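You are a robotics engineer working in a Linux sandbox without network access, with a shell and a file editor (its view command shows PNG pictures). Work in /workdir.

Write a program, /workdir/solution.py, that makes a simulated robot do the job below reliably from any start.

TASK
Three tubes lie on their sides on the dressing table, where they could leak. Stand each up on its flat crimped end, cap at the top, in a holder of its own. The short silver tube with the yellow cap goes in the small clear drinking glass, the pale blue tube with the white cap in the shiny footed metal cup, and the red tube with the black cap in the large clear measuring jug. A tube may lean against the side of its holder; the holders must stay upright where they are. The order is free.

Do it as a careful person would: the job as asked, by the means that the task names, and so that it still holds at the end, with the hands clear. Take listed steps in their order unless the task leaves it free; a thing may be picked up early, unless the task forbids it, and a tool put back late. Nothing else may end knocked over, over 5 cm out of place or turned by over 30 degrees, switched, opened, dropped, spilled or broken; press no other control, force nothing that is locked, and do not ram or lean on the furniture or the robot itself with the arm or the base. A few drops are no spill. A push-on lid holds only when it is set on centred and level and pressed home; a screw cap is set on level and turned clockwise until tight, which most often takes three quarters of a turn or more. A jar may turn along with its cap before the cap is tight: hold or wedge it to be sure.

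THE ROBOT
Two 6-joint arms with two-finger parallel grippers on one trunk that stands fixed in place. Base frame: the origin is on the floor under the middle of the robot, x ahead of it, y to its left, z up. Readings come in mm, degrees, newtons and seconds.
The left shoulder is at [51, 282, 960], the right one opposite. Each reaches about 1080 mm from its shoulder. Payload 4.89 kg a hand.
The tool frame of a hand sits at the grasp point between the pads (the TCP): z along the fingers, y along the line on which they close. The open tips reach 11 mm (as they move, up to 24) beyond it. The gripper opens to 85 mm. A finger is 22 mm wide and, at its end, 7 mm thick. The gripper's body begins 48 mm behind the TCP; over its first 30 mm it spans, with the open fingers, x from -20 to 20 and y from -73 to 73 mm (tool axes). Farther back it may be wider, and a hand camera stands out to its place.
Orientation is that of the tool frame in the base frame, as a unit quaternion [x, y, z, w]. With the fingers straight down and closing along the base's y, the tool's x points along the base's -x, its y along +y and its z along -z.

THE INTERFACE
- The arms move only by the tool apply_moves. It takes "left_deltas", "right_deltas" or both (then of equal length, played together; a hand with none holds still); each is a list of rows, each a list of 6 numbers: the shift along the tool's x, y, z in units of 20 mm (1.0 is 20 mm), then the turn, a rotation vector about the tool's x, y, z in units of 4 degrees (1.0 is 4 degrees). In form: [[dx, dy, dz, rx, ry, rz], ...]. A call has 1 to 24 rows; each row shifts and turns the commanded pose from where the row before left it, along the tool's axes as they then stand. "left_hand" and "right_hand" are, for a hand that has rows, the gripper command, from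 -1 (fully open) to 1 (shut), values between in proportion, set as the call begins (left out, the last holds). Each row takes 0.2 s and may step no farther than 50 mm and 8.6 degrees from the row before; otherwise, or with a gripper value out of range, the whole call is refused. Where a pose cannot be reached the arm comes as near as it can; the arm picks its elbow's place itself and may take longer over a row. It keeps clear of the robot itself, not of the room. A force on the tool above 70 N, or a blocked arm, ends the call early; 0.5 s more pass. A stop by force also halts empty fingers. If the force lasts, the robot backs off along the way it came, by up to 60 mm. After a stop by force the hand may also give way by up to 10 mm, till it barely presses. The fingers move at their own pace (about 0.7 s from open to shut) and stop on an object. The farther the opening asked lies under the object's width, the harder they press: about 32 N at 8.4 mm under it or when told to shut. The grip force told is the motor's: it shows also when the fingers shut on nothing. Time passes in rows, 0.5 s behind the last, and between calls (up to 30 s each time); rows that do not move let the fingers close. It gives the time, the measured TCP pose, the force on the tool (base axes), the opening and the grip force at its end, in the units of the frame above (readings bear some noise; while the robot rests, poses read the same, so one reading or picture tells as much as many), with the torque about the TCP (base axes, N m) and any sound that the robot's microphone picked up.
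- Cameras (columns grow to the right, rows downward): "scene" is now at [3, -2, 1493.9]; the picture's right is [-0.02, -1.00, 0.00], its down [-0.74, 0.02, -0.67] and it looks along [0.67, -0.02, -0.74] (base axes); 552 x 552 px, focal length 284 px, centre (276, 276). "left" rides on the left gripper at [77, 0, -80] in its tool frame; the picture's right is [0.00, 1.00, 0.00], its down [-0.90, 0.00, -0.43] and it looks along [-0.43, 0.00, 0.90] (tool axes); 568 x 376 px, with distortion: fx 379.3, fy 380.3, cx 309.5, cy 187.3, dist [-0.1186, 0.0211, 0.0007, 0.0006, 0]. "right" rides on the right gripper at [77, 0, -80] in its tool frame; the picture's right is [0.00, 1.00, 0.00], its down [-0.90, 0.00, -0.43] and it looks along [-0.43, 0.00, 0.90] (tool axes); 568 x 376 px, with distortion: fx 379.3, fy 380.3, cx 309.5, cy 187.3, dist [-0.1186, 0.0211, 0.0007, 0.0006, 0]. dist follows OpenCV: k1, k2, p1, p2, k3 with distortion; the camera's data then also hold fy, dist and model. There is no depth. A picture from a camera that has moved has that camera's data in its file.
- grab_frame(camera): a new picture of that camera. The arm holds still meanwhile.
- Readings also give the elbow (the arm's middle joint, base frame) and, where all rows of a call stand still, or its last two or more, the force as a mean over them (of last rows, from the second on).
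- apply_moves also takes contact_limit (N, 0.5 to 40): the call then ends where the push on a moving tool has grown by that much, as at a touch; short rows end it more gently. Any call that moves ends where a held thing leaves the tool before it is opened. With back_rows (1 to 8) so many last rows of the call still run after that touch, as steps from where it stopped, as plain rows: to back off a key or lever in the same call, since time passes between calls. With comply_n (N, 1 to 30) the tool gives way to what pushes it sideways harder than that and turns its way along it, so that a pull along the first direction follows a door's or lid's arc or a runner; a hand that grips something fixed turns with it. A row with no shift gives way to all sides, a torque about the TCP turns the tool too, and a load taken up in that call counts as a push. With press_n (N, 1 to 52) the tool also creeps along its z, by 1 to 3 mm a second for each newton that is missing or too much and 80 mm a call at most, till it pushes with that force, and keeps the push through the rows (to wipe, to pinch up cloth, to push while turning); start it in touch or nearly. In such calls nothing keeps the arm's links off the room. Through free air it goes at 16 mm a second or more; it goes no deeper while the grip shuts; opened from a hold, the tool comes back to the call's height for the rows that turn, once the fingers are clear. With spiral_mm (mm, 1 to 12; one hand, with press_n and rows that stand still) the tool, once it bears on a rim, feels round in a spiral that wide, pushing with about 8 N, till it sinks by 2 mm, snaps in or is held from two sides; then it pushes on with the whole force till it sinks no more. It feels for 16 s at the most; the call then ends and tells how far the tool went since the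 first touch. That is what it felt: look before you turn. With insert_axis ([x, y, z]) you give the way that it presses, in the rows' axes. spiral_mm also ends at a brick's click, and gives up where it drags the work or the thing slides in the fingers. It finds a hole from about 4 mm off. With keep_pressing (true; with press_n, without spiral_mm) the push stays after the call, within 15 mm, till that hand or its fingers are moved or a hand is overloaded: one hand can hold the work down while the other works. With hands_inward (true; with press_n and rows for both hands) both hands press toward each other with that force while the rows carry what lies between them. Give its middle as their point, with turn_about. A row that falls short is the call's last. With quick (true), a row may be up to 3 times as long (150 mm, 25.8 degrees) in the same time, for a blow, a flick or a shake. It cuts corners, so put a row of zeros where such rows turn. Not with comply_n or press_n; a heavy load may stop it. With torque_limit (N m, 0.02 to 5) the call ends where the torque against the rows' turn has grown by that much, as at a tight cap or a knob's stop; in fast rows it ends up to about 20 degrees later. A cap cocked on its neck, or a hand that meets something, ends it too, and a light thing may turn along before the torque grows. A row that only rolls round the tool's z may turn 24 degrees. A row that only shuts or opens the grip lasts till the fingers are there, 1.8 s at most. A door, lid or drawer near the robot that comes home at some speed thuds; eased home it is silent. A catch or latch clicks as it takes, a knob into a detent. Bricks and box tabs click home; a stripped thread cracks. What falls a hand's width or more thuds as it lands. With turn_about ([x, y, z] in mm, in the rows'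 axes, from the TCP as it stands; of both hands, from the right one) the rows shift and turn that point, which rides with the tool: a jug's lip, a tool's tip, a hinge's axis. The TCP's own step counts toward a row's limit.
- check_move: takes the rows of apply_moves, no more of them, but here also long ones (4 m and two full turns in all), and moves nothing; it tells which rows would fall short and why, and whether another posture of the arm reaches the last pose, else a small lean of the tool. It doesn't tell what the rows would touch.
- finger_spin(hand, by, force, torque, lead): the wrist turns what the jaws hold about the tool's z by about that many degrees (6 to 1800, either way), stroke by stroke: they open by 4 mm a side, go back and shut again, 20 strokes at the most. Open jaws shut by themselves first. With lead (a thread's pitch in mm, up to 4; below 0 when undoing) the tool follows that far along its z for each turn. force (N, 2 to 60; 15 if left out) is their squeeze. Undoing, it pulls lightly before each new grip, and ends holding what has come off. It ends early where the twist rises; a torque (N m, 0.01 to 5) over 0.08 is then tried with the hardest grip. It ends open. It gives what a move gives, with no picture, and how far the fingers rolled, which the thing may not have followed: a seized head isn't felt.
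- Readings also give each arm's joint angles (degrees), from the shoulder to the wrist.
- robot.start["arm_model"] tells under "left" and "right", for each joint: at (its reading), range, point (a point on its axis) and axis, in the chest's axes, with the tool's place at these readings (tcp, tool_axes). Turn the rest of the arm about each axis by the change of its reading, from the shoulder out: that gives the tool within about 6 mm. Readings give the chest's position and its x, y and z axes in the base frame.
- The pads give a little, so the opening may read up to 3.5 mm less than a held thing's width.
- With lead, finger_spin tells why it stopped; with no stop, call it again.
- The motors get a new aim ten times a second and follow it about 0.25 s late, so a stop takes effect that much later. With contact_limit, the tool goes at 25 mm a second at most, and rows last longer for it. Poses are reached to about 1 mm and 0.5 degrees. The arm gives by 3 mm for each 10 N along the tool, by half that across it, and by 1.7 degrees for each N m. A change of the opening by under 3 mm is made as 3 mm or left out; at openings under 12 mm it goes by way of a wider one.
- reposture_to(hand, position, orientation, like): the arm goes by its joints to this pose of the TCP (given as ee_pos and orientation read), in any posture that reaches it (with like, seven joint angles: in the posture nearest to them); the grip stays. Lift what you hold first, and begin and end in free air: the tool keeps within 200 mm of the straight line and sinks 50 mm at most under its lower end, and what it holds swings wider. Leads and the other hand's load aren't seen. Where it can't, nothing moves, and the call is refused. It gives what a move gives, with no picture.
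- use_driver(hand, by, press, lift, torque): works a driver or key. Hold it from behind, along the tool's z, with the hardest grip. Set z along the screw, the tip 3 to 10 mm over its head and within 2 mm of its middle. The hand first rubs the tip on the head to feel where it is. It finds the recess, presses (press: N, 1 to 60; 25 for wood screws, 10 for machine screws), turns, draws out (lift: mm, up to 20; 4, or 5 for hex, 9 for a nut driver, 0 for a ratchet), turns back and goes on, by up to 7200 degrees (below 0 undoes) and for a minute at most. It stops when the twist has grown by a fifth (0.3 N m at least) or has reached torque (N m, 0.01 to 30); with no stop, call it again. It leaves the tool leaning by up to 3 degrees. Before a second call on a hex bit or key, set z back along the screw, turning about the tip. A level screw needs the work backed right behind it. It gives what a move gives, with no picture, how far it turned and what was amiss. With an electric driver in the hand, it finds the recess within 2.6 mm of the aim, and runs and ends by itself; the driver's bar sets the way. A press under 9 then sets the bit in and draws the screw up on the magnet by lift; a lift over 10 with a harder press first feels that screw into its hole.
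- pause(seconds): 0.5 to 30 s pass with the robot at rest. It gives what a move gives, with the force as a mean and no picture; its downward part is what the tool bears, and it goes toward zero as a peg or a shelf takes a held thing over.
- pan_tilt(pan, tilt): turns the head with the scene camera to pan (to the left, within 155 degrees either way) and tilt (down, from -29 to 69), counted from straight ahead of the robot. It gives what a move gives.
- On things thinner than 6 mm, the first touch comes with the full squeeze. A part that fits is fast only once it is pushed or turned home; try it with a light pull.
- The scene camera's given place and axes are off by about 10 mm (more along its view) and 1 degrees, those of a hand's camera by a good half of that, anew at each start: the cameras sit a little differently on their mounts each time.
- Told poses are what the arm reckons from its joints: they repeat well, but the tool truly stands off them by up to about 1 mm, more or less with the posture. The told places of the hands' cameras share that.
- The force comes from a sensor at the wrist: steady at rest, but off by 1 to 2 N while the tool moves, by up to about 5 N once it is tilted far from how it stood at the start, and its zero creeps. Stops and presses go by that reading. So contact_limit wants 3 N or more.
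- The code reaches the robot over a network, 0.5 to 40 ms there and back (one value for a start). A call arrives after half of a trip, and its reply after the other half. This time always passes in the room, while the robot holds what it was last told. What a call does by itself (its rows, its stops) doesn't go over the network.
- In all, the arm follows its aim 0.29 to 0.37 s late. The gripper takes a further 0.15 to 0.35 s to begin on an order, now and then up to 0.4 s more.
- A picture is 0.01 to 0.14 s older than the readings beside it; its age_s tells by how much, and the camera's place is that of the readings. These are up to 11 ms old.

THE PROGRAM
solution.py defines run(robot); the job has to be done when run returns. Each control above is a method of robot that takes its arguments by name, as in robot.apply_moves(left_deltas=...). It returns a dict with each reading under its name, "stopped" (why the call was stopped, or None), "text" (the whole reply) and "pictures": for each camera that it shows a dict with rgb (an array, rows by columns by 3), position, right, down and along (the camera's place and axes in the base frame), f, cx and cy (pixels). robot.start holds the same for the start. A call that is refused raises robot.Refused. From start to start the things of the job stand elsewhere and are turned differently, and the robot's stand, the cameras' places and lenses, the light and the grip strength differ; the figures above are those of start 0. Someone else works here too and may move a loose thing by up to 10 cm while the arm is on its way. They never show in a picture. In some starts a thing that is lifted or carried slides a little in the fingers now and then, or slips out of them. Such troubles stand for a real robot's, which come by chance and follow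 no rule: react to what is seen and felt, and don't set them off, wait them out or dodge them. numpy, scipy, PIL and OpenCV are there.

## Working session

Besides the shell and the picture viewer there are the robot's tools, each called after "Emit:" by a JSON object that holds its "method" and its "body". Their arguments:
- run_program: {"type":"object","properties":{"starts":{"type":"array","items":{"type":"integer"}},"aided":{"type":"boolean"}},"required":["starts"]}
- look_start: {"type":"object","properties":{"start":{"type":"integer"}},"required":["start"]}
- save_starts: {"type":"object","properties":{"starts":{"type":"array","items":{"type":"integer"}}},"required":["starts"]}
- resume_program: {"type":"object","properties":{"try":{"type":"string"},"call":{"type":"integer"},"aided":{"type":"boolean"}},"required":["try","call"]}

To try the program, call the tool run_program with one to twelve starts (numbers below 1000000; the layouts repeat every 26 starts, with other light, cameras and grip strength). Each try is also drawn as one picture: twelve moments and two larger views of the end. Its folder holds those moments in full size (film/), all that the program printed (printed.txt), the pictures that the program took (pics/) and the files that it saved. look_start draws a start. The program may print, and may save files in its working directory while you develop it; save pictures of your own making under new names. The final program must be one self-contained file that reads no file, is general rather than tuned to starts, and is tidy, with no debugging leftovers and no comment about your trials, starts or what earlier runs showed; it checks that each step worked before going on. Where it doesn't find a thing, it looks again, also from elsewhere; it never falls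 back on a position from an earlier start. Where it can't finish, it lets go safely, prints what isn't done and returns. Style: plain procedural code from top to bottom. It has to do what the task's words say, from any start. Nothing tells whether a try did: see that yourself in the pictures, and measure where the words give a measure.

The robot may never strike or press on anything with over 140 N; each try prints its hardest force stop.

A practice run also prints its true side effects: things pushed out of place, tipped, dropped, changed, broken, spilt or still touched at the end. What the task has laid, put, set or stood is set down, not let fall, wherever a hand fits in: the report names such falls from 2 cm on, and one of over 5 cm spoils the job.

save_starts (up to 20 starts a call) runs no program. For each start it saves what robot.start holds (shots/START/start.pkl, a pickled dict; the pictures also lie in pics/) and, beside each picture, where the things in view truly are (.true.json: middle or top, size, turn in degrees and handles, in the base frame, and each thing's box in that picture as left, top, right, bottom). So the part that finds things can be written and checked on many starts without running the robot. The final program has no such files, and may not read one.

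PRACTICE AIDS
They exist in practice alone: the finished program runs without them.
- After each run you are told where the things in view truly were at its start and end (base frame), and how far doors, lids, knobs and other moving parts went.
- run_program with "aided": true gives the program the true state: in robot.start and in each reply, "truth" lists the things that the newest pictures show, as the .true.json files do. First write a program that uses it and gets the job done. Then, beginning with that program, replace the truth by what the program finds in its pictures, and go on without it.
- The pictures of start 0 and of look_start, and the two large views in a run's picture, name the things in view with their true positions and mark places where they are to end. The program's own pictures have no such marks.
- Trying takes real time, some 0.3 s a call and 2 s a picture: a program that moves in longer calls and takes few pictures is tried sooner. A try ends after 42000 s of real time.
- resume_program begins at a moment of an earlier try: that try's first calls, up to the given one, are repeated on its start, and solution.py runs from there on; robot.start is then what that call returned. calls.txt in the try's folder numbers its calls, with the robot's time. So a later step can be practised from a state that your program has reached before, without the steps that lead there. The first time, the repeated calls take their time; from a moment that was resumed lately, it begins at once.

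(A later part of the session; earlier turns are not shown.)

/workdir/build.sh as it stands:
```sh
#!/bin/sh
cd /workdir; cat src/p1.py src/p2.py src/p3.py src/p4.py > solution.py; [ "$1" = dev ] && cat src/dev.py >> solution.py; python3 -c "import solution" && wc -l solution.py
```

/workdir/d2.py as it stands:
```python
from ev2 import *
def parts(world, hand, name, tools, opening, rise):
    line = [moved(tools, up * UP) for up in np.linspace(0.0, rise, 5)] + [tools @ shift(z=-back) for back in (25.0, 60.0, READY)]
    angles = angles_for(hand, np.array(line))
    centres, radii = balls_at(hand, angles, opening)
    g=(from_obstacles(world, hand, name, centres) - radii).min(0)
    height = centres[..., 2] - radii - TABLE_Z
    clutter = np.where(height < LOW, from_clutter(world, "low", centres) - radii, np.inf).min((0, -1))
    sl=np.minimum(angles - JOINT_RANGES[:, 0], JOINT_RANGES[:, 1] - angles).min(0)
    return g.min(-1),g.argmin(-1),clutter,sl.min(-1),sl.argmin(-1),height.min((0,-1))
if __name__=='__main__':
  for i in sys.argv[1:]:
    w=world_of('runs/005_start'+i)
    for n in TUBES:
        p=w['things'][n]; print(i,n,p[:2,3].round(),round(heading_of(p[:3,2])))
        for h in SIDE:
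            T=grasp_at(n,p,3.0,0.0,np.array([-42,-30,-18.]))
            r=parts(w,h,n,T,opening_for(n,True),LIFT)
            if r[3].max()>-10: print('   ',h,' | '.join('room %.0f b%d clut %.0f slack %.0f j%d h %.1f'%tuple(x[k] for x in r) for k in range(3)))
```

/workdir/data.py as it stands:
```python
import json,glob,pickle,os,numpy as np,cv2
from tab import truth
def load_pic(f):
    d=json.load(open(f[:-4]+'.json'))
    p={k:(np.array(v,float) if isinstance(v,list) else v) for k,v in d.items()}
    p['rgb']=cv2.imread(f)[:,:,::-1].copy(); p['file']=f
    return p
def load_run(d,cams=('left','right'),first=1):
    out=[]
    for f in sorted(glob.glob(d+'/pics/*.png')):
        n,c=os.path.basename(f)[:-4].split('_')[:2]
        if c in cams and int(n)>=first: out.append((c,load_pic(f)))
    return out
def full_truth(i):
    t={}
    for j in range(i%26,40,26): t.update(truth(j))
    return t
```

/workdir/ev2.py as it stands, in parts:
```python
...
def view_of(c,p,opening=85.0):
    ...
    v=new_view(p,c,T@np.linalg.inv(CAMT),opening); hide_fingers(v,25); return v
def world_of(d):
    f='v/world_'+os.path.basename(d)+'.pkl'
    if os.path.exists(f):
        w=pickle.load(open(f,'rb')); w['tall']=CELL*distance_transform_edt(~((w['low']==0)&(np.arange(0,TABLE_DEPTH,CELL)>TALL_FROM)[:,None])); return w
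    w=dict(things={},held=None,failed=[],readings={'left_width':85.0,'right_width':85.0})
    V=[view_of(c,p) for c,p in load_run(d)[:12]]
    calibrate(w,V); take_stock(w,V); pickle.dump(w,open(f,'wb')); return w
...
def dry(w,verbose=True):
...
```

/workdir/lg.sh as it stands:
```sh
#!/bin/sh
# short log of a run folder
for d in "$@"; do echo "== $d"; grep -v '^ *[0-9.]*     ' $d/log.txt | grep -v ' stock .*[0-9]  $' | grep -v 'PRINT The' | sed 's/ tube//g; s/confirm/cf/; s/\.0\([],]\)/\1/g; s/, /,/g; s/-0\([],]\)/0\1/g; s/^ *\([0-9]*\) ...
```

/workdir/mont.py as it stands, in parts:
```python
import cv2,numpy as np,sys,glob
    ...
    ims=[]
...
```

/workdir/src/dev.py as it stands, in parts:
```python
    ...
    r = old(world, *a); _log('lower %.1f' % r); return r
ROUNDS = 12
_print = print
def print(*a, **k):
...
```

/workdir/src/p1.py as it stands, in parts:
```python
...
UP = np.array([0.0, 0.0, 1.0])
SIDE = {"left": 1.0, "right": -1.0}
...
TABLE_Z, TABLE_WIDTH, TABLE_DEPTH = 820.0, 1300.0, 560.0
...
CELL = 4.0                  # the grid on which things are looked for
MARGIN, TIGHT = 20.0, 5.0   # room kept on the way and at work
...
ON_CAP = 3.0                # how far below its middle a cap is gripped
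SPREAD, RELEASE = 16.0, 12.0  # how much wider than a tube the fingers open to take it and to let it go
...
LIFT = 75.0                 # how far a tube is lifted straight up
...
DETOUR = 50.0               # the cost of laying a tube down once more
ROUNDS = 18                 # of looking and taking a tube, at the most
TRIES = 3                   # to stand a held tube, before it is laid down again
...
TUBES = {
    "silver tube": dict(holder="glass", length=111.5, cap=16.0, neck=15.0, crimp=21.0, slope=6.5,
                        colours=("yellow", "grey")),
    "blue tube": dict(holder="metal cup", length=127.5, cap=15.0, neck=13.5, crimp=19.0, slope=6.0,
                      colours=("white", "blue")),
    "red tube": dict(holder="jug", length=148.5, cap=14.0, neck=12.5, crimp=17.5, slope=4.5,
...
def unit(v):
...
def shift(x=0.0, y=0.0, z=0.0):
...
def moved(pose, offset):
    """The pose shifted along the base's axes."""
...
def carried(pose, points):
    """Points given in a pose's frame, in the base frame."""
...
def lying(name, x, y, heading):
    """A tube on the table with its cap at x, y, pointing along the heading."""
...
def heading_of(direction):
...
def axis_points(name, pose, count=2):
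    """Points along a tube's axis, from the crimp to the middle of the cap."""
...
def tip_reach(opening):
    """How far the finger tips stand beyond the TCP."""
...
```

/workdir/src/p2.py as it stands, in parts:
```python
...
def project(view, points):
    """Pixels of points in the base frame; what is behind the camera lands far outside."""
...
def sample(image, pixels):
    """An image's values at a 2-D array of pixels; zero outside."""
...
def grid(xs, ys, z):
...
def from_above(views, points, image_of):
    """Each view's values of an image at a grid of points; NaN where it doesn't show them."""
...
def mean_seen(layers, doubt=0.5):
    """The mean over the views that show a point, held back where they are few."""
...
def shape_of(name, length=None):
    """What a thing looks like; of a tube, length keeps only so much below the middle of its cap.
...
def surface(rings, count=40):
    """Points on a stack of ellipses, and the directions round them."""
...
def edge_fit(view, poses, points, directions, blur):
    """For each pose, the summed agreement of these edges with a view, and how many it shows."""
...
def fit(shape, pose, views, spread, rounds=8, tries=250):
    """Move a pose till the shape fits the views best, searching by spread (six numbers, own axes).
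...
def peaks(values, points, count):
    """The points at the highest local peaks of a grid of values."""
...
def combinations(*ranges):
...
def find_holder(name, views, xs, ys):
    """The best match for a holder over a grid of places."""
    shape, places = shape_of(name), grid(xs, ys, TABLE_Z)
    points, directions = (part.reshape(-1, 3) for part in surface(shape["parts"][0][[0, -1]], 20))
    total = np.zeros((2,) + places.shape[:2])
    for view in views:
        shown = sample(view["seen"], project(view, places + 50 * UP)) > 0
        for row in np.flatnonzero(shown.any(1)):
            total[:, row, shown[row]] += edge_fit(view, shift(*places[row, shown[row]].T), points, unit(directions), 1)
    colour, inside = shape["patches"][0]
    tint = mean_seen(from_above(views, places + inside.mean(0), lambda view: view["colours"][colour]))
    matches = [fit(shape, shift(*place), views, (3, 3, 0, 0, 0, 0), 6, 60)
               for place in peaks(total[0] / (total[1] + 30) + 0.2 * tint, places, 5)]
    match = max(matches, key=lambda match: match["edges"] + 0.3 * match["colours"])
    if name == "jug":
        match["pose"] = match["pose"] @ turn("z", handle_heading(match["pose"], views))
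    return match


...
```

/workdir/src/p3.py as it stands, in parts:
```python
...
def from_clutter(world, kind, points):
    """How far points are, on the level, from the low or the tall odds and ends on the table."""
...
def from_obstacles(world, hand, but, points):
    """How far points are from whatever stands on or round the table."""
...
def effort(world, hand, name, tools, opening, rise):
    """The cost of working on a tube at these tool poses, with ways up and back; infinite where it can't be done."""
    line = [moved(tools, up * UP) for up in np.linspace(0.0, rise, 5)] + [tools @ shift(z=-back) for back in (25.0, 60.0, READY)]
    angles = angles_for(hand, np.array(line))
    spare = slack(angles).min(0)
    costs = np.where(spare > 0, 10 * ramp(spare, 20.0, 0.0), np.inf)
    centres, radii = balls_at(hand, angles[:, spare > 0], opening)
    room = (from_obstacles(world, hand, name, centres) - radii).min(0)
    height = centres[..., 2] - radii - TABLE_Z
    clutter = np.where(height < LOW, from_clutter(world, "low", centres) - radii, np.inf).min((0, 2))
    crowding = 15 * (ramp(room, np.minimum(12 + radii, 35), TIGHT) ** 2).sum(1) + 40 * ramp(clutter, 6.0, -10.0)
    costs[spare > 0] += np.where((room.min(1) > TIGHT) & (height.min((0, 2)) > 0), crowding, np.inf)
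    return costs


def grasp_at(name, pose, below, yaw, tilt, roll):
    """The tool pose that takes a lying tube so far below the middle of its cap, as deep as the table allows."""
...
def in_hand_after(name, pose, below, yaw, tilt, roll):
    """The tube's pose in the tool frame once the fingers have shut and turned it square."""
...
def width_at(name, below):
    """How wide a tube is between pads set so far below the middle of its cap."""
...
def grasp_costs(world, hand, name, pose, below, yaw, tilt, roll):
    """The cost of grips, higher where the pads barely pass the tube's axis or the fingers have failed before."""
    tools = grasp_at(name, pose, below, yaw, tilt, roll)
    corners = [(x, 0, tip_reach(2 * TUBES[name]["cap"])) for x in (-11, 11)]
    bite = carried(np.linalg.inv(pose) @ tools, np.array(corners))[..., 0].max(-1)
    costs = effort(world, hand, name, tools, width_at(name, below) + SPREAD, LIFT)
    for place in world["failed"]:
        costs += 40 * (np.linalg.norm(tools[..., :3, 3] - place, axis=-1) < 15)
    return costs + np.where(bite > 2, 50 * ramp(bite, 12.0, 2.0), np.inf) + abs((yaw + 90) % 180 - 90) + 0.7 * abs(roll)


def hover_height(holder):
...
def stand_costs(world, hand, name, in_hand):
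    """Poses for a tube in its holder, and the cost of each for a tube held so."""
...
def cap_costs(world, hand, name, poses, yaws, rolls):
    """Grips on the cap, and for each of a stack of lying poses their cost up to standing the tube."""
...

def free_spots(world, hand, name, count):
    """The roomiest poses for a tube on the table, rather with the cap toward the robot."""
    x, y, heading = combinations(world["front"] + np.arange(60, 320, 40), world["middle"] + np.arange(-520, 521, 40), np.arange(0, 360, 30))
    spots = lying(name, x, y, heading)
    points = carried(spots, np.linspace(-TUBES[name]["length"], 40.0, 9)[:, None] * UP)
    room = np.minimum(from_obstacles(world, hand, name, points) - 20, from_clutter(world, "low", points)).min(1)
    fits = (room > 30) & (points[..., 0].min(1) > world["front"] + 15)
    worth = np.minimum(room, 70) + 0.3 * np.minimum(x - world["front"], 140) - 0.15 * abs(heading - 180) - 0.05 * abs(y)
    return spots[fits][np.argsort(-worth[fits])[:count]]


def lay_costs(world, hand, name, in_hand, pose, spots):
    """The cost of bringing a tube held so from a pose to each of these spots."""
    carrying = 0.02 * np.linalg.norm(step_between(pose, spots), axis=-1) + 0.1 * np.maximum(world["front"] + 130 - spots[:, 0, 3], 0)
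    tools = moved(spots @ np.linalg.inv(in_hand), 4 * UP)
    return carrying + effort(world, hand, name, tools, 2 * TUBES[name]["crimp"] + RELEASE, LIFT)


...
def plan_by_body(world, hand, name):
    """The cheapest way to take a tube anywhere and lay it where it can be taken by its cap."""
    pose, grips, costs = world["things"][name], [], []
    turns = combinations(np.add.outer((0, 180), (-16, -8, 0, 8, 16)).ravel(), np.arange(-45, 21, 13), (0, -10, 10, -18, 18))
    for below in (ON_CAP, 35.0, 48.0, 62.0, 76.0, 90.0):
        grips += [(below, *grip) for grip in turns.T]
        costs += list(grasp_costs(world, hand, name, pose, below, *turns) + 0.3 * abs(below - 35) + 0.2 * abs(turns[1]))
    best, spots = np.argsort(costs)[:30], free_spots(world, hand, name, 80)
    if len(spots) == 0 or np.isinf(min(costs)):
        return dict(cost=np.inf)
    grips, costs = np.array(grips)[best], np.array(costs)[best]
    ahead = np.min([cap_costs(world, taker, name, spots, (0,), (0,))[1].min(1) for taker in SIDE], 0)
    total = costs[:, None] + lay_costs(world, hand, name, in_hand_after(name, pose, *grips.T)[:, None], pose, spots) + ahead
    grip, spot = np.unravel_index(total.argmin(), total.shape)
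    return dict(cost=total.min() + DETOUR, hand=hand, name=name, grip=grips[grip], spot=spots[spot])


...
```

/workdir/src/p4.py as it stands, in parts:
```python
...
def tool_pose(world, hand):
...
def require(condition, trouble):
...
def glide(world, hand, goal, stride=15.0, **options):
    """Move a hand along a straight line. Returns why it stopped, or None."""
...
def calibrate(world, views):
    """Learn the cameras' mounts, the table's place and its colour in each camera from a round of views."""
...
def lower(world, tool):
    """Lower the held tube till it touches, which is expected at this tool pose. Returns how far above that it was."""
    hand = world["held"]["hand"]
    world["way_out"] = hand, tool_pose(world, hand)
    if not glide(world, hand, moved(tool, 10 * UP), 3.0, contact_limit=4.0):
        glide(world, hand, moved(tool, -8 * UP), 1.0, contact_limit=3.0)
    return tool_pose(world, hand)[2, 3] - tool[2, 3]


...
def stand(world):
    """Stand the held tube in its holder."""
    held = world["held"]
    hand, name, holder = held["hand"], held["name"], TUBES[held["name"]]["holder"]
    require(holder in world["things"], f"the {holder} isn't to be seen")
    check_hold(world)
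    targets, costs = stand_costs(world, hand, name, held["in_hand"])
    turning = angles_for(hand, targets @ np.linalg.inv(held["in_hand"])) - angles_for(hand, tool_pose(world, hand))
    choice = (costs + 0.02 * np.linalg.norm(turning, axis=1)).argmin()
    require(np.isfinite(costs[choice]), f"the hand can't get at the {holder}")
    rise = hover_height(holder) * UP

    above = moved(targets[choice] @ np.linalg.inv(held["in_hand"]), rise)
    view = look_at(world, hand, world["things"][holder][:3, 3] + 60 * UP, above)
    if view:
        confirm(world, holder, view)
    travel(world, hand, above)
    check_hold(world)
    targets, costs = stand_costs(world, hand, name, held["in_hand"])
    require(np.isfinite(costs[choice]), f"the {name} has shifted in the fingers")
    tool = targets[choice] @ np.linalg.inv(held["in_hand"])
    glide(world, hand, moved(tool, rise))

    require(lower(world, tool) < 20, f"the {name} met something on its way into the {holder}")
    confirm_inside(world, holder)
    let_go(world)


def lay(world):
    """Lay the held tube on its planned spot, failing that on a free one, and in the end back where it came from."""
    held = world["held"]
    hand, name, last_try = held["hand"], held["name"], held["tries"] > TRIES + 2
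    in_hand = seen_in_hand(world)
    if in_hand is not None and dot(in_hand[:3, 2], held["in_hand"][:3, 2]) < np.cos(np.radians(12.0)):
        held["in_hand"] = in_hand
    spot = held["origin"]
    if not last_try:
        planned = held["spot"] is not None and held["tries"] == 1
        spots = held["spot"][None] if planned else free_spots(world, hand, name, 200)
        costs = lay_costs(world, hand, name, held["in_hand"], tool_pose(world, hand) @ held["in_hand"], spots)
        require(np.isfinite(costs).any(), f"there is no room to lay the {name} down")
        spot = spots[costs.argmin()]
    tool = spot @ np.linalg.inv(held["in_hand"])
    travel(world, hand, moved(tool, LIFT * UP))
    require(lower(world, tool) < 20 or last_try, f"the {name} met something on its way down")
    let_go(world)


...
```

View /workdir/v/m.png

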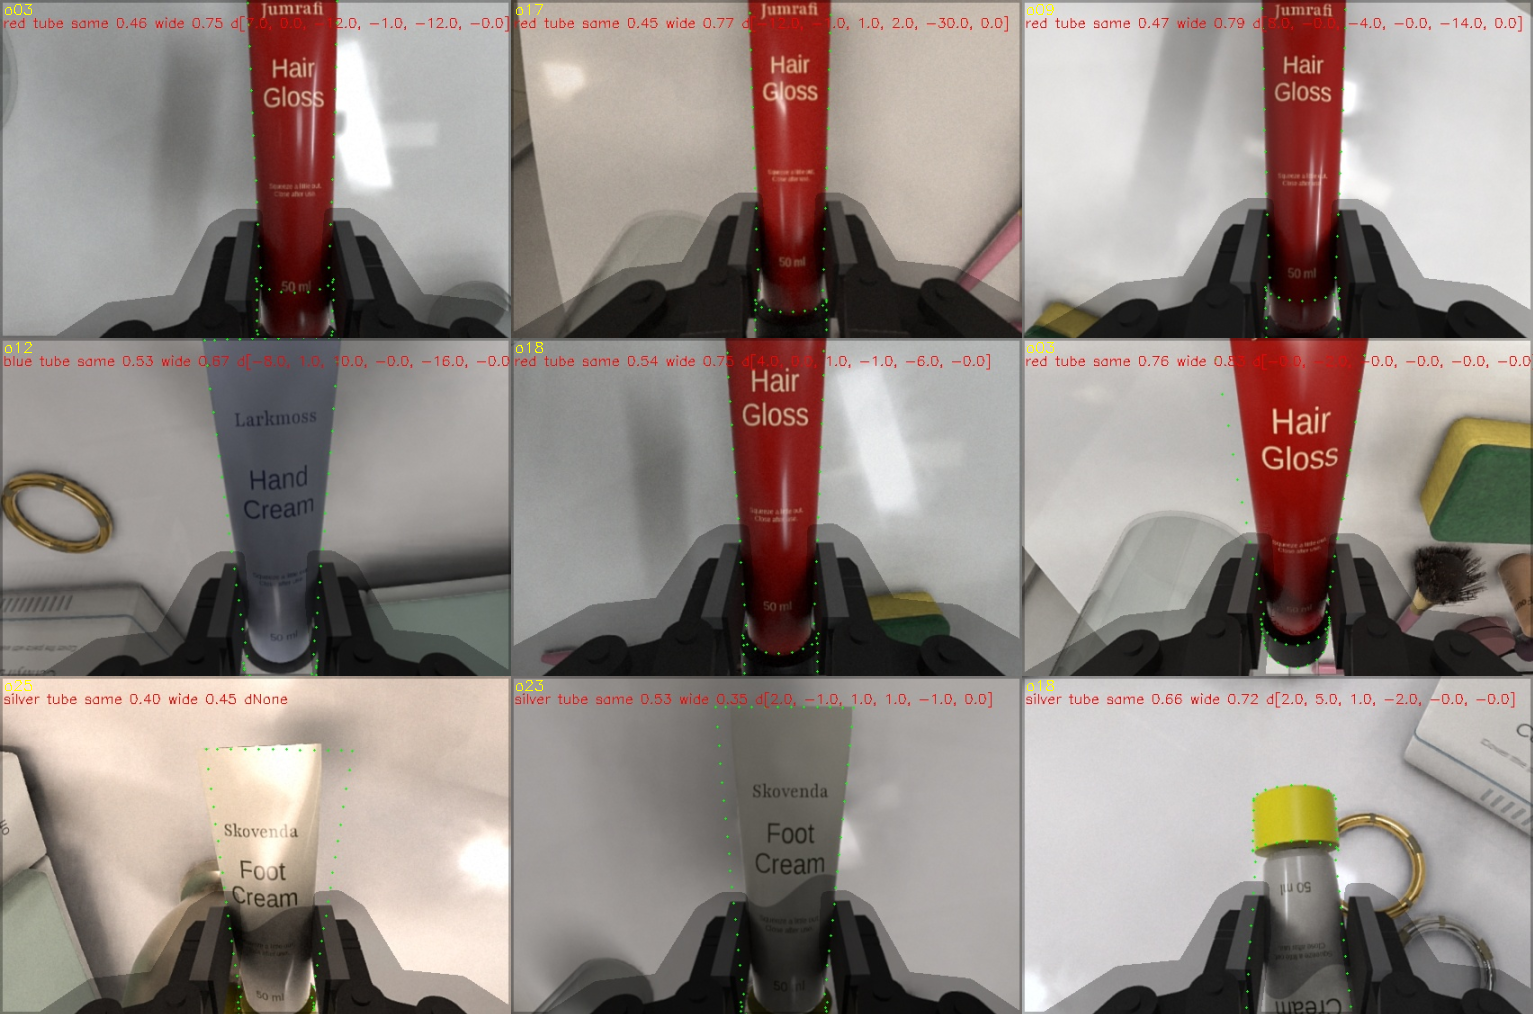

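```bash
cd /workdir && grep '^ *[0-9.]*     ' runs/013_start10/log.txt | sed 's/\.[0-9]//g; s/, /,/g; s/gla[^|]*| //; s/jug[^|]*| //; s/| blu.*//' ; for s in 0 5 8 9 10 11 12 13 14 15; do echo -n "$s: "; grep -o 'jug:h [0-9.]*' runs/013_start$s/log.txt | cut -c7- | tr '\n' ' '; echo; done
cat >> cases.py <<'EOF'
def surveys(d):
    fs=[f for f in sorted(glob.glob(d+'/pics/*.png'),key=lambda f:int(os.path.basename(f).split('_')[0])) if 'scene' not in f and not os.path.basename(f).startswith('000')]
    ns=[int(os.path.basename(f).split('_')[0]) for f in fs]
    ps=[f for f,n in zip(fs,ns) if n-1 in ns or n+1 in ns]
    return [ps[i:i+12] for i in range(0,len(ps),12)]
def survey_world(fs):
    w=dict(things={},held=None,failed=[],readings={'left_width':85.0,'right_width':85.0})
    V=[view_of('left' if 'left' in f else 'right',load_pic(f)) for f in fs]
    calibrate(w,V); return w,V
EOF
cat > e4.py <<'EOF'
from cases import *
for d,k,p in (('runs/013_start5',-1,(756,-471)),('runs/013_start15',-1,(860,-533))):
    S=surveys(d); w,V=survey_world(S[k])
    m=fit(shape_of('jug'),shift(*p,TABLE_Z),V,(3,3,0,0,0,0),6,60); print(m['pose'][:2,3],m['edges'],m['colours'])
    xs = w["front"] + np.arange(0.0, TABLE_DEPTH, CELL); ys = w["middle"] + np.arange(-TABLE_WIDTH / 2, TABLE_WIDTH / 2, CELL)
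    shape, places = shape_of('jug'), grid(xs, ys, TABLE_Z); views=V
    points, directions = (part.reshape(-1, 3) for part in surface(shape["parts"][0][[0, -1]], 20))
    total = np.zeros((2,) + places.shape[:2])
    for view in views:
        shown = sample(view["seen"], project(view, places + 50 * UP)) > 0
        for row in np.flatnonzero(shown.any(1)):
            total[:, row, shown[row]] += edge_fit(view, shift(*places[row, shown[row]].T), points, unit(directions), 1)
    colour, inside = shape["patches"][0]
    tint = mean_seen(from_above(views, places + inside.mean(0), lambda view: view["colours"][colour]))
    E=total[0] / (total[1] + 30)
    for nm,sc in (('E+t',E+0.2*tint),('E',E)):
        print(nm,[(int(q[0]),int(q[1]),round(float(sc[int((q[0]-xs[0])/4),int((q[1]-ys[0])/4)]),2)) for q in peaks(sc,places,9)])
EOF
python3 e4.py
```

```text
  21     met [964,287,820] h0 t0 | sil [911,266,837] h102 t84 
 108     met [965,287,820] h0 t0 | sil [910,266,838] h102 t84 
 202     met [963,287,820] h0 t0 | sil [910,266,837] h102 t84 
 285     met [963,288,820] h0 t0 | sil [910,267,836] h103 t84 
 374     met [965,287,820] h0 t0 | sil [911,266,837] h102 t84 
 443     met [966,287,820] h0 t0 | sil [917,257,837] h109 t84 
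 511     met [965,288,820] h0 t0 | sil [917,257,836] h111 t84 
 577     met [976,291,820] h0 t0 | sil [919,250,836] h136 t83 
 644     met [977,291,820] h0 t0 | sil [896,288,837] h131 t84 
 734     met [978,289,820] h0 t0 | sil [867,37,940] h41 t10 
0: 0.80 0.79 0.74 0.75 0.75 0.74 0.76 0.76 
5: 0.76 0.75 0.75 0.75 0.75 0.76 0.76 0.76 0.77 0.30 0.21 
8: 0.79 0.81 0.81 0.81 0.76 
9: 0.78 0.76 0.75 0.75 0.66 
10: 0.75 0.77 0.71 0.71 0.72 0.72 0.71 0.73 0.69 0.71 
11: 0.80 0.81 0.81 0.79 0.81 0.77 
12: 0.78 0.79 0.77 0.72 0.73 0.74 0.75 
13: 0.80 0.77 0.80 0.76 0.81 0.78 
14: 0.78 0.76 0.75 0.77 0.75 0.76 
15: 0.78 0.77 0.77 0.30 0.22 0.20 0.22 0.30 0.22 
[ 756.68393749 -470.08694728] 0.7067995974490116 0.4875700423058043
E+t [(1090, -540, 0.63), (1026, 484, 0.53), (986, 52, 0.49), (1014, 116, 0.48), (1102, -436, 0.48), (758, -472, 0.46), (1006, -212, 0.44), (1134, 96, 0.38), (794, 16, 0.38)]
E [(1090, -540, 0.49), (1026, 484, 0.43), (758, -472, 0.42), (1102, -436, 0.32), (986, 52, 0.32), (1014, 116, 0.31), (986, -208, 0.27), (1010, -208, 0.26), (1022, 576, 0.25)]
[ 859.44439136 -531.41000541] 0.7457855127549655 0.5182612000039705
E+t [(1076, 482, 0.57), (1144, -430, 0.53), (1072, 118, 0.52), (1028, 50, 0.49), (1132, -538, 0.47), (860, -534, 0.43), (1076, -202, 0.41), (1056, -202, 0.4), (1096, -378, 0.37)]
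E [(1072, 486, 0.46), (864, -534, 0.36), (1144, -434, 0.36), (1068, 118, 0.34), (1132, -538, 0.34), (1032, 50, 0.32), (896, 566, 0.29), (1076, -202, 0.28), (1100, -378, 0.25)]
```

```bash
cd /workdir && for s in 013_start8 013_start9 013_start11 013_start14 012_start2 012_start3 012_start4; do ./lg.sh runs/$s | grep -v ' cf o' | grep -A3 "PLAN.*\]\? h" | grep -v '^--' | cut -c1-110 | tr '\n' '|' | sed 's/|\([0-9]* PLAN\)/\n\1/g; s/squeeze [a-z]*/sq/g; s/hold o[0-9]* [a-z]*//g; s/|[0-9]* /|/g'; echo; done
```

```text
215 PLAN ('red','right',[3,0,-6,0],76,'[738,-100,834.7] h120 t86')|sq 28.0 28.0 41.9 True| same 0.85 wide 0.87 d[1,0,1,0,1,0] w 28.0|lower -0.3|
200 PLAN ('red','right',[35,0,-6,0],67,'[790,-130,834.7] h120 t86')|sq 27.3 24.9 19.3 True| same 0.59 wide 0.79 d[8,-1,3,0,-3,0] w 24.9|lower 1.4|
118 PLAN ('blue','left',[35,0,-6,0],66,'[780,60,835.7] h120 t84')|sq 30.0 27.2 17.8 True| same 0.47 wide 0.52 d[0,0,-1,0,0,0] w 27.2|lower -1.5
298 PLAN ('red','right',[35,0,7,0],89,'[818,-100,834.7] h-90 t86')|sq 27.3 24.3 16.5 True| same 0.62 wide 0.88 d[5,0,10,0,-4,0] w 24.3|lower 0.0|
121 PLAN ('blue','left',[62,8,7,0],104,'[836,258,835.7] h-150 t84')|sq 32.6 28.5 19.8 True| same 0.63 wide 0.52 d[2,-2,0,2,-1,0] w 28.5|lower 2.4
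298 PLAN ('silver','left',[48,0,-6,0],109,'[876,258,836.7] h-150 t83')|sq 35.4 31.2 21.8 True| same 0.56 wide 0.80 d[12,-1,-1,1,1,0] w 31.2|lower 3.8|
120 PLAN ('blue','left',[35,180,-32,0],81,'[738,60,835.7] h60 t84')|sq 30.0 26.4 19.1 True| same 0.54 wide 0.56 d[1.1,-1.2,-0.1,1.1,-0.1,5.3] w 26.4|lower 0.7
293 PLAN ('red','right',[90,16,20,0],148,'[700,22,834.7] h150 t86')|PRINT Looking again: the red is no longer where it was.
345 PLAN ('red','right',[3,-16,-6,10],171,'[778,-20,834.7] h150 t86')|sq 28.0 27.5 32.3 True| same 0.85 wide 0.86 d[1.2,0.3,-3.4,0.6,-0.1,-3.3] w 27.5|lower -0.6|
283 PLAN ('blue','left',[35,0,-6,0],65,'[788,398,835.7] h150 t84')|sq 30.0 26.7 18.9 True| same 0.54 wide 0.69 d[-2.4,0.1,2.6,-0.5,-11,-7.4] w 26.7|lower -3.4|
108 PLAN ('blue','left',[35,0,-6,0],54,'[838,282,835.7] h90 t84')|sq 30.0 26.4 17.3 True| same 0.60 wide 0.64 d[0.2,0.3,1,1.4,-0.7,3.6] w 26.4|DROP stopped in row 10 (left hand): the held thing left the tool; the commanded pose is now the measured o
176 PLAN ('blue','left',[35,0,-6,0],54,'[878,240,835.7] h120 t84')|sq 30.0 26.4 17.3 True| same 0.52 wide 0.71 d[6.3,-0.8,10.4,0.1,-5.9,-2.8] w 26.4|lower -6.6
346 PLAN ('red','right',[35,0,7,0],98,'[798,-160,834.7] h150 t86')|sq 27.3 23.9 20.6 True| same 0.49 wide 0.73 d[0.4,-1.1,5.9,0.1,-7.9,0.4] w 23.9|lower -4.2|
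```

```bash
cd /workdir && python3 - <<'EOF'
def sub(f,a,b):
    s=open(f).read(); assert s.count(a)==1,(f,a,s.count(a)); open(f,'w').write(s.replace(a,b))
sub('src/p2.py','0.2 * tint, places, 5)]','0.2 * tint, places, 14)]')
sub('src/p1.py','ROUNDS = 18 ','ROUNDS = 30 ')
sub('src/dev.py','ROUNDS = 12','ROUNDS = 18')
sub('src/p3.py','''    for place in world["failed"]:''','''    squared = tools @ in_hand_after(name, pose, below, yaw, tilt, roll)
    before, after = (from_obstacles(world, hand, name, axis_points(name, tube, 6)) for tube in (pose, squared))
    costs += 6 * np.maximum(np.minimum(before, TUBES[name]["crimp"] + 4) - after, 0).max(-1)
    for place in world["failed"]:''')
sub('src/p3.py','''"""The cost of grips, higher where the pads barely pass the tube's axis or the fingers have failed before."""''',
'''"""The cost of grips. It is higher where the pads barely pass the tube's axis, where they would turn
    the tube against something, and where they have failed before."""''')
sub('src/p3.py','''0.3 * abs(below - 35) + 0.2 * abs(turns[1]))''','''15 * (below > ON_CAP) + 0.2 * abs(turns[1]))''')
sub('src/p4.py','''        glide(world, hand, moved(tool, -8 * UP), 1.0, contact_limit=3.0)
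    return tool_pose(world, hand)[2, 3] - tool[2, 3]''','''        glide(world, hand, moved(tool, -22 * UP), 1.0, contact_limit=3.0)
    return tool_pose(world, hand)[2, 3] - tool[2, 3]''')
sub('src/p4.py','''require(lower(world, tool) < 20, f"the {name} met something on its way into the {holder}")''','''require(abs(lower(world, tool)) < 20, f"the {name} didn't come to rest on the floor of the {holder}")''')
sub('src/p4.py','''require(lower(world, tool) < 20 or last_try, f"the {name} met something on its way down")''','''require(abs(lower(world, tool)) < 20 or last_try, f"the {name} didn't come to rest on the table")''')
EOF
cat > d4.py <<'EOF'
from d2 import *
w=world_of('runs/005_start6'); n='blue tube'; p=w['things'][n]
print(w['front'],w['middle'],{k:(v[:2,3].round(),round(float(heading_of(v[:3,2])))) for k,v in w['things'].items()})
del w['things']['silver tube']
turns = combinations(np.add.outer((0, 180), (-24,-16, -8, 0, 8, 16,24)).ravel(), np.arange(-58, 47, 13), (0, -10, 10, -18, 18))
for h in SIDE:
  for below in (3,35,48,62,76,90,104):
    T=grasp_at(n,p,float(below),*turns)
    room,b,cl,sl,j,ht=parts(w,h,n,T,width_at(n,below)+SPREAD,LIFT)
    bite = carried(np.linalg.inv(p) @ T, np.array([(x, 0, tip_reach(30)) for x in (-11, 11)]))[..., 0].max(-1)
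    sc=np.minimum(np.minimum(room-5,sl),bite-2); k=sc.argmax()
    print(h,below,turns[:,k],'room %.0f b%d clut %.0f slack %.0f j%d h %.1f bite %.1f'%(room[k],b[k],cl[k],sl[k],j[k],ht[k],bite[k]))
EOF
python3 d4.py; ls runs/005_start6/pics | head -30
```

```text
698.0 -20.0 {'glass': (array([933.,  24.]), 0), 'metal cup': (array([922., 241.]), 0), 'jug': (array([ 782., -453.]), 0), 'silver tube': (array([904., 152.]), 13), 'blue tube': (array([1136.,  133.]), -5), 'red tube': (array([842., -56.]), 64)}
left 3 [-24. -58.   0.] room 6 b46 clut 146 slack -15 j2 h -30.2 bite 13.9
left 35 [172. -58. -18.] room -3 b43 clut -11 slack 7 j5 h 2.9 bite 0.0
left 48 [164. -45. -18.] room 3 b44 clut -6 slack 11 j5 h 4.2 bite -1.1
left 62 [ 0. 46.  0.] room 6 b44 clut -11 slack 16 j2 h 4.6 bite 6.0
left 76 [ 8. 46.  0.] room 13 b6 clut -9 slack 20 j2 h 4.8 bite 4.0
left 90 [ 0. 33.  0.] room 17 b31 clut 5 slack 11 j2 h 5.4 bite 2.4
left 104 [ 0. 33.  0.] room 11 b6 clut 13 slack 19 j2 h 5.6 bite 0.6
right 3 [-24. -58. -10.] room -3 b29 clut 157 slack -15 j2 h -31.1 bite 9.7
right 35 [-24. -58.   0.] room -8 b29 clut 144 slack -15 j2 h -26.5 bite 10.6
right 48 [-24. -58.   0.] room -7 b29 clut 144 slack -15 j2 h -25.9 bite 9.2
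right 62 [-24. -58.   0.] room -6 b29 clut 147 slack -15 j2 h -25.3 bite 7.8
right 76 [-24. -58.   0.] room -5 b29 clut 148 slack -15 j2 h -24.6 bite 6.4
right 90 [-24. -58.   0.] room -3 b29 clut 147 slack -15 j2 h -23.9 bite 5.0
right 104 [-24. -58.   0.] room -2 b29 clut 147 slack -15 j2 h -23.2 bite 3.5
000_left.json
000_left.png
000_right.json
000_right.png
000_scene.json
000_scene.png
002_left.json
002_left.png
003_right.json
003_right.png
005_left.json
005_left.png
006_right.json
006_right.png
009_left.json
009_left.png
010_right.json
010_right.png
012_left.json
012_left.png
013_right.json
013_right.png
016_left.json
016_left.png
017_right.json
017_right.png
019_left.json
019_left.png
020_right.json
020_right.png
```

```bash
cd /workdir && sed -i 's/np.arange(-45, 21, 13)/np.arange(-45, 47, 13)/' src/p3.py && python3 - <<'EOF'
s=open('ev2.py').read()
s=s.replace('''def world_of(d):
''','''def world_of(d):
    if os.path.exists(d+'/world.pkl'):
        w=pickle.load(open(d+'/world.pkl','rb')); w['readings']={'left_width':85.0,'right_width':85.0}; w['failed']=[]; return w
''')
open('ev2.py','w').write(s)
EOF
(python3 ev2.py runs/005_start6 runs/012_start{1,2,3,4,7} > v/a.txt & python3 ev2.py runs/013_start{0,5,10,11,12,14,15} > v/b.txt; wait); cat v/a.txt v/b.txt | sed 's/  */ /g; s/\[ /[/g; s/RELAY->/R/g; s/\. / /g; s/\.\]/]/g'
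```

```text
6 r r [3 0 7 0] c65 R[838 -100] 120 3s | r r [3 0 -42 0] c5 0s | s r [3 0 46 0] c96 R[798 20] 90 1s | s l [3 0 -42 -10] c25 0s | NOPLAN ['blue tube']
1 b l [3 0 -30 0] c8 1s | s l [3 0 -42 10] c24 0s | r l [35 0 20 0] c88 R[780 110] -120 2s | r r [3 0 -42 0] c4 0s
2 s l [3 0 -48 0] c29 1s | b l [3 -8 33 0] c75 R[738 60] 60 2s | b l [3 0 -42 0] c0 0s | r r [3 -8 -6 10] c157 R[778 -20] 150 1s | r r [3 0 -42 0] c4 0s
3 s l [3 0 -42 -10] c33 1s | r r [3 0 -24 0] c56 3s | b l [3 180 -19 0] c59 R[788 358] 150 1s | b l [3 0 -42 0] c0 0s
4 s l [3 -8 -42 10] c36 1s | b l [3 0 20 0] c56 R[838 282] 90 2s | b l [3 0 -42 0] c0 0s | r r [3 -8 33 0] c91 R[838 -198] 120 1s | r r [3 0 -42 0] c5 0s
7 b l [3 0 -42 0] c8 1s | r r [3 0 20 0] c75 R[748 -162] 150 2s | r r [3 0 -42 0] c4 1s | s l [48 0 7 0] c98 R[828 238] -150 1s | s l [3 0 -54 0] c22 0s
0 r r [3 0 -6 0] c58 R[738 -128] -60 4s | r r [3 0 -42 0] c4 1s | s l [3 0 20 0] c80 R[738 72] -120 2s | s r [3 0 -48 0] c22 0s | b l [35 0 20 0] c82 R[818 192] -120 1s | b l [3 0 -42 0] c1 0s
5 b l [3 0 -42 0] c0 1s | s l [3 0 -42 -10] c30 0s | r r [3 0 33 0] c82 R[788 -210] 120 1s | r r [3 0 -42 0] c5 0s
10 r r [3 0 33 0] c79 R[748 -58] -60 4s | r r [3 0 -42 0] c4 1s | b l [90 0 -6 0] c100 R[788 182] 60 2s | b l [3 0 -42 0] c0 0s | s l [76 0 -6 0] c136 R[788 142] -150 1s | s l [3 0 -48 0] c22 0s
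11 s r [3 -8 -48 -10] c56 4s | b l [3 0 -6 0] c57 R[778 60] 120 3s | b l [3 0 -42 0] c0 0s | r r [3 0 33 0] c83 R[778 -20] -60 2s | r r [3 0 -42 0] c9 0s
12 b l [3 0 -18 0] c13 0s | r r [3 0 20 0] c65 R[798 -88] 120 2s | r r [3 0 -42 0] c5 0s | s l [3 0 20 0] c87 R[838 112] -90 1s | s r [3 0 -42 10] c24 0s
14 r r [3 8 -42 -10] c60 3s | b l [90 0 -6 0] c110 R[876 260] -150 2s | b l [3 0 -42 0] c0 0s | s l [48 0 -6 0] c126 R[836 260] 150 1s | s l [3 0 -42 -10] c24 0s
15 b l [3 0 -42 0] c1 0s | r r [35 180 -19 0] c95 R[798 -248] 150 2s | r r [3 0 -42 0] c4 0s | s l [76 164 -45 0] c137 R[838 112] -90 1s | s r [3 0 -42 10] c24 0s
```

```bash
cd /workdir && cat > d5.py <<'EOF'
from d2 import *
w=world_of('runs/005_start6'); n='blue tube'; p=w['things'][n]
dry(w)
print({k:(v[:3,3].round(),round(float(heading_of(v[:3,2])))) for k,v in w['things'].items()})
turns = combinations(np.add.outer((0, 180), (-16, -8, 0, 8, 16)).ravel(), np.arange(-45, 47, 13), (0, -10, 10, -18, 18))
h='left'
for below in (48,62,76,90):
    c=grasp_costs(w,h,n,p,float(below),*turns)
    T=grasp_at(n,p,float(below),*turns)
    room,b,cl,sl,j,ht=parts(w,h,n,T,width_at(n,below)+SPREAD,LIFT)
    bite = carried(np.linalg.inv(p) @ T, np.array([(x, 0, tip_reach(30)) for x in (-11, 11)]))[..., 0].max(-1)
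    sc=np.minimum(np.minimum(room-5,sl),bite-2); k=sc.argmax()
    print(h,below,np.sort(c)[:3].round(),turns[:,k],'room %.0f b%d clut %.0f slack %.0f j%d h %.1f bite %.1f'%(room[k],b[k],cl[k],sl[k],j[k],ht[k],bite[k]))
    if np.isfinite(c).any():
        g=turns[:,c.argmin()]; sp=free_spots(w,h,n,80); print('  lay',np.sort(lay_costs(w,h,n,in_hand_after(n,p,float(below),*g),p,sp))[:3])
EOF
python3 d5.py; python3 mont.py v/m.png 2 1.2 runs/005_start6/pics/012_left.png runs/005_start6/pics/019_left.png
```

```text
{'glass': (array([933.,  24., 820.]), 0), 'metal cup': (array([922., 241., 820.]), 0), 'jug': (array([ 782., -453.,  820.]), 0), 'blue tube': (array([1136.,  133.,  838.]), -5), 'red tube': (array([ 796., -437.,  972.]), 50), 'silver tube': (array([949.,  24., 936.]), 0)}
left 48 [inf inf inf] [164. -45. -18.] room 3 b44 clut -6 slack 11 j5 h 4.2 bite -1.1
left 62 [112.  inf  inf] [ 0. 46.  0.] room 6 b44 clut -11 slack 16 j2 h 4.6 bite 6.0
  lay [6.96996041 7.18469523 7.58133904]
left 76 [121.  inf  inf] [ 8. 46.  0.] room 13 b6 clut -9 slack 20 j2 h 4.8 bite 4.0
  lay [6.96996041 7.18469523 7.58133904]
left 90 [ 62.  92. 121.] [ 0. 33.  0.] room 17 b31 clut 5 slack 11 j2 h 5.4 bite 2.4
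  lay [6.96996041 7.18469523 7.58133904]
```

View /workdir/v/m.png

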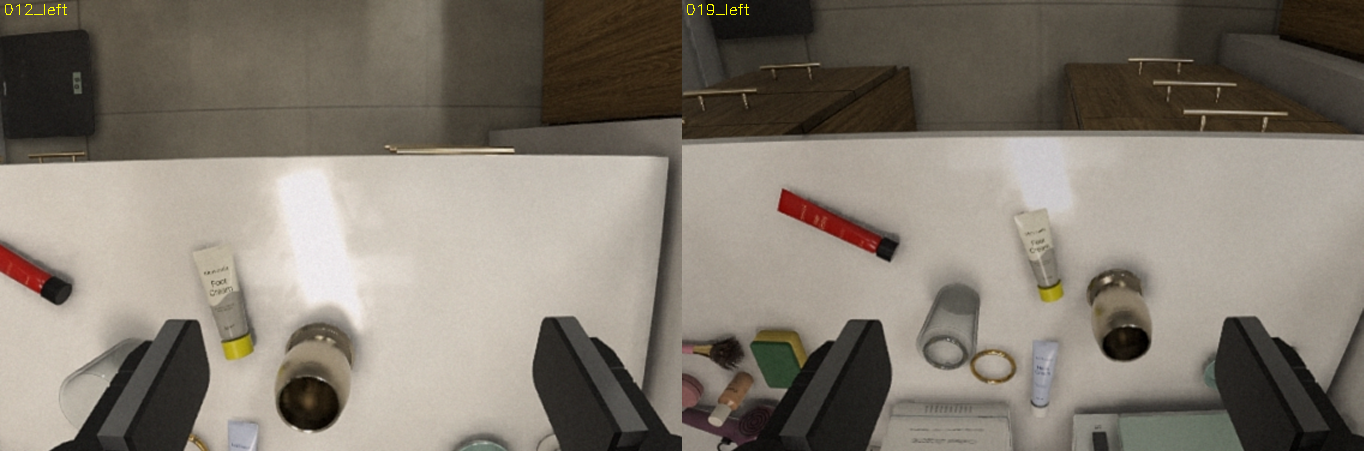

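```bash
cd /workdir && cat > d5.py <<'EOF'
from d2 import *
w=world_of('runs/005_start6'); n='blue tube'; p=w['things'][n]
dry(w)
h='left'
print(plan_by_body(w,h,n))
sp=free_spots(w,h,n,80)
for t in SIDE:
    print(t,np.sort(cap_costs(w,t,n,sp,(0,),(0,))[1].min(1))[:5])
    ih=in_hand_after(n,sp[0],3.0,0.0,-42.0,0.0); T,c=stand_costs(w,t,n,ih); print(c.round())
    r=parts(w,t,n,T@np.linalg.inv(ih),42,hover_height('metal cup')); print(r[0].round(),r[1],r[3].round())
EOF
python3 d5.py
```

```text
{'cost': np.float64(inf), 'hand': 'left', 'name': 'blue tube', 'grip': array([90.,  0., 33.,  0.]), 'spot': array([[-1.04528463e-01, -1.22464680e-16, -9.94521895e-01,
         8.38000000e+02],
       [ 1.28010448e-17, -1.00000000e+00,  1.21793806e-16,
        -1.00000000e+02],
       [-9.94521895e-01,  0.00000000e+00,  1.04528463e-01,
         8.35700000e+02],
       [ 0.00000000e+00,  0.00000000e+00,  0.00000000e+00,
         1.00000000e+00]])}
left [0. 0. 0. 0. 0.]
[ 0.  0.  0.  0.  0.  0.  5. inf inf inf inf inf inf inf inf inf inf inf
 inf inf inf inf inf inf inf inf inf inf  8.  1.  0.  0.  0.  0.  0.  0.]
[25. 25. 25. 25. 25. 25. 25. 25. 25. 24. 12. 25. 33. 40. 28. 16.  8.  5.
  6.  8. 13. 23. 36. 28. 14. 21. 23. 15. 19. 25. 25. 25. 25. 25. 25. 25.] [ 0  0  0  7  0  7  7  7  0  7  7  9 11 31 31 31 31 31 31 31 31 31  4  3
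  0  0 43 43 43  0  0  0  0  0  0  0] [ 48.  45.  42.  36.  31.  23.  11. -15. -15. -15. -15. -15. -15. -15.
 -15. -15. -15. -15. -15. -15. -15. -15. -15. -15. -15. -15. -15. -15.
  12.  24.  25.  29.  34.  40.  47.  49.]
right [inf inf inf inf inf]
[inf inf inf inf inf inf inf inf inf inf inf inf inf inf inf inf inf inf
 inf inf inf inf inf inf inf inf inf inf inf inf inf inf inf inf inf inf]
[ 28.  26.  25.  26.  22.  20.  19.  20.  26.  37.  57.  58.  60.  65.
  72.  80.  91. 104. 118. 132. 147. 155. 157. 153. 131. 111.  93.  78.
  64.  54.  47.  45.  46.  52.  48.  35.] [15  1  1  0  7  7  7  8  8 22 22 31 31 31 31 31 31 31 31 31 31 31 31 45
 45 45 45 45 45 45 45 45 45 45 15 15] [-15. -15. -15. -15. -15. -15. -15. -15. -15. -15. -15. -15. -15. -15.
 -15. -15. -15. -15. -15. -15. -15. -15. -15. -15. -15. -15. -15. -15.
 -15. -15. -15. -15. -15. -15. -15. -15.]
```

```bash
cd /workdir && python3 - <<'EOF'
def sub(f,a,b):
    s=open(f).read(); assert s.count(a)==1,(f,a,s.count(a)); open(f,'w').write(s.replace(a,b))
s=open('src/p3.py').read()
a=s.index('def free_spots'); b=s.index('def lay_costs')
s=s[:a]+'''def free_spots(world, hand, name):
    """The roomiest poses for a tube on the table, some for each heading."""
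    heading, ahead, aside = combinations(np.arange(0, 360, 30), np.arange(60, 320, 40), np.arange(-520, 521, 40))
    spots = lying(name, world["front"] + ahead, world["middle"] + aside, heading)
    points = carried(spots, np.linspace(-TUBES[name]["length"], 40.0, 9)[:, None] * UP)
    room = np.minimum(from_obstacles(world, hand, name, points) - 20, from_clutter(world, "low", points)).min(1)
    inside = points[..., 0].min(1) - world["front"]
    worth = np.minimum(room, 70) + 0.3 * np.minimum(inside, 90) - 0.05 * abs(aside)
    ranked = [i for i in np.argsort(-worth) if room[i] > 30 and inside[i] > 15]
    return spots[[i for each in np.unique(heading) for i in [i for i in ranked if heading[i] == each][:12]]]


'''+s[b:]
open('src/p3.py','w').write(s)
sub('src/p3.py','free_spots(world, hand, name, 80)','free_spots(world, hand, name)')
sub('src/p4.py','free_spots(world, hand, name, 200)','free_spots(world, hand, name)')
sub('src/p3.py','''    total = costs[:, None] + lay_costs''','''    ahead = np.minimum(ahead, ahead.min() + 3 * DETOUR)
    total = costs[:, None] + lay_costs''')
sub('src/p3.py','''and lay it where it can be taken by its cap."""''','''and lay it where it can be taken by its cap, or else in the open."""''')
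EOF
cat > dr.sh <<'EOF'
#!/bin/bash
n=$(( ($#+1)/2 )); (python3 ev2.py "${@:1:$n}" > v/a.txt & python3 ev2.py "${@:$((n+1))}" > v/b.txt; wait); cat v/a.txt v/b.txt | sed 's/  */ /g; s/\[ /[/g; s/RELAY->/R/g; s/\. / /g; s/\.\]/]/g; s/ [0-9]s\b//g'
EOF
chmod +x dr.sh; ./dr.sh runs/005_start6 runs/012_start{2,7} runs/013_start{0,10,15}
```

```text
6 r r [3 0 7 0] c65 R[838 -100] 120 | r r [3 0 -42 0] c5 | s r [3 0 46 0] c96 R[798 60] 90 | s l [3 0 -42 -10] c25 | b l [90 0 33 0] c148 R[798 60] 60 | b l [3 0 -36 0] c4
2 s l [3 0 -48 0] c29 | b l [3 -8 33 0] c75 R[738 60] 60 | b l [3 0 -42 0] c0 | r r [90 0 46 0] c152 R[658 -20] 90 | r r [3 0 -36 0] c12
7 b l [3 0 -42 0] c8 | r r [3 0 20 0] c75 R[748 -162] 150 | r r [3 0 -42 0] c4 | s l [48 0 7 0] c98 R[828 238] -150 | s l [3 0 -54 0] c22
0 r r [3 0 -6 0] c58 R[738 -128] -60 | r r [3 0 -42 0] c4 | s l [3 0 20 0] c80 R[738 72] -120 | s r [3 0 -48 0] c22 | b l [3 0 33 0] c83 R[738 72] 60 | b l [3 0 -42 0] c0
10 r r [3 0 33 0] c79 R[748 -58] -60 | r r [3 0 -42 0] c4 | b l [90 0 -6 0] c100 R[788 222] 60 | b l [3 0 -42 0] c0 | s l [76 0 -6 0] c136 R[788 142] -150 | s l [3 0 -48 0] c22
15 b l [3 0 -42 0] c1 | r r [35 180 -19 0] c95 R[798 -248] 150 | r r [3 0 -42 0] c4 | s l [76 164 -45 0] c136 R[838 152] -90 | s r [3 0 -42 10] c24
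```

```bash
cd /workdir && python3 - <<'EOF'
def sub(f,a,b):
    s=open(f).read(); assert s.count(a)==1,(f,a,s.count(a)); open(f,'w').write(s.replace(a,b))
sub('src/p3.py','''    costs[spare > 0] += np.where((room.min(1) > TIGHT) & (height.min((0, 2)) > 0), crowding, np.inf)''',
'''    clear = (room > TIGHT) & (height.min(0) > np.where(radii > 20, 12.0, 0.0))
    costs[spare > 0] += np.where(clear.all(1), crowding, np.inf)''')
EOF
./dr.sh runs/005_start6 runs/012_start2; ./build.sh dev
```

```text
6 r r [3 0 7 0] c65 R[838 -100] 120 | r r [3 0 -42 0] c5 | s l [3 0 33 0] c98 R[798 100] -90 | s r [3 0 -42 10] c28 | b l [90 0 33 0] c148 R[798 60] 60 | b l [3 0 -36 0] c4
2 s l [3 0 -48 0] c29 | b l [3 -8 33 0] c75 R[738 60] 60 | b l [3 0 -42 0] c0 | r r [90 180 -45 0] c152 R[658 -20] 90 | r r [3 0 -36 0] c12
1241 solution.py
```

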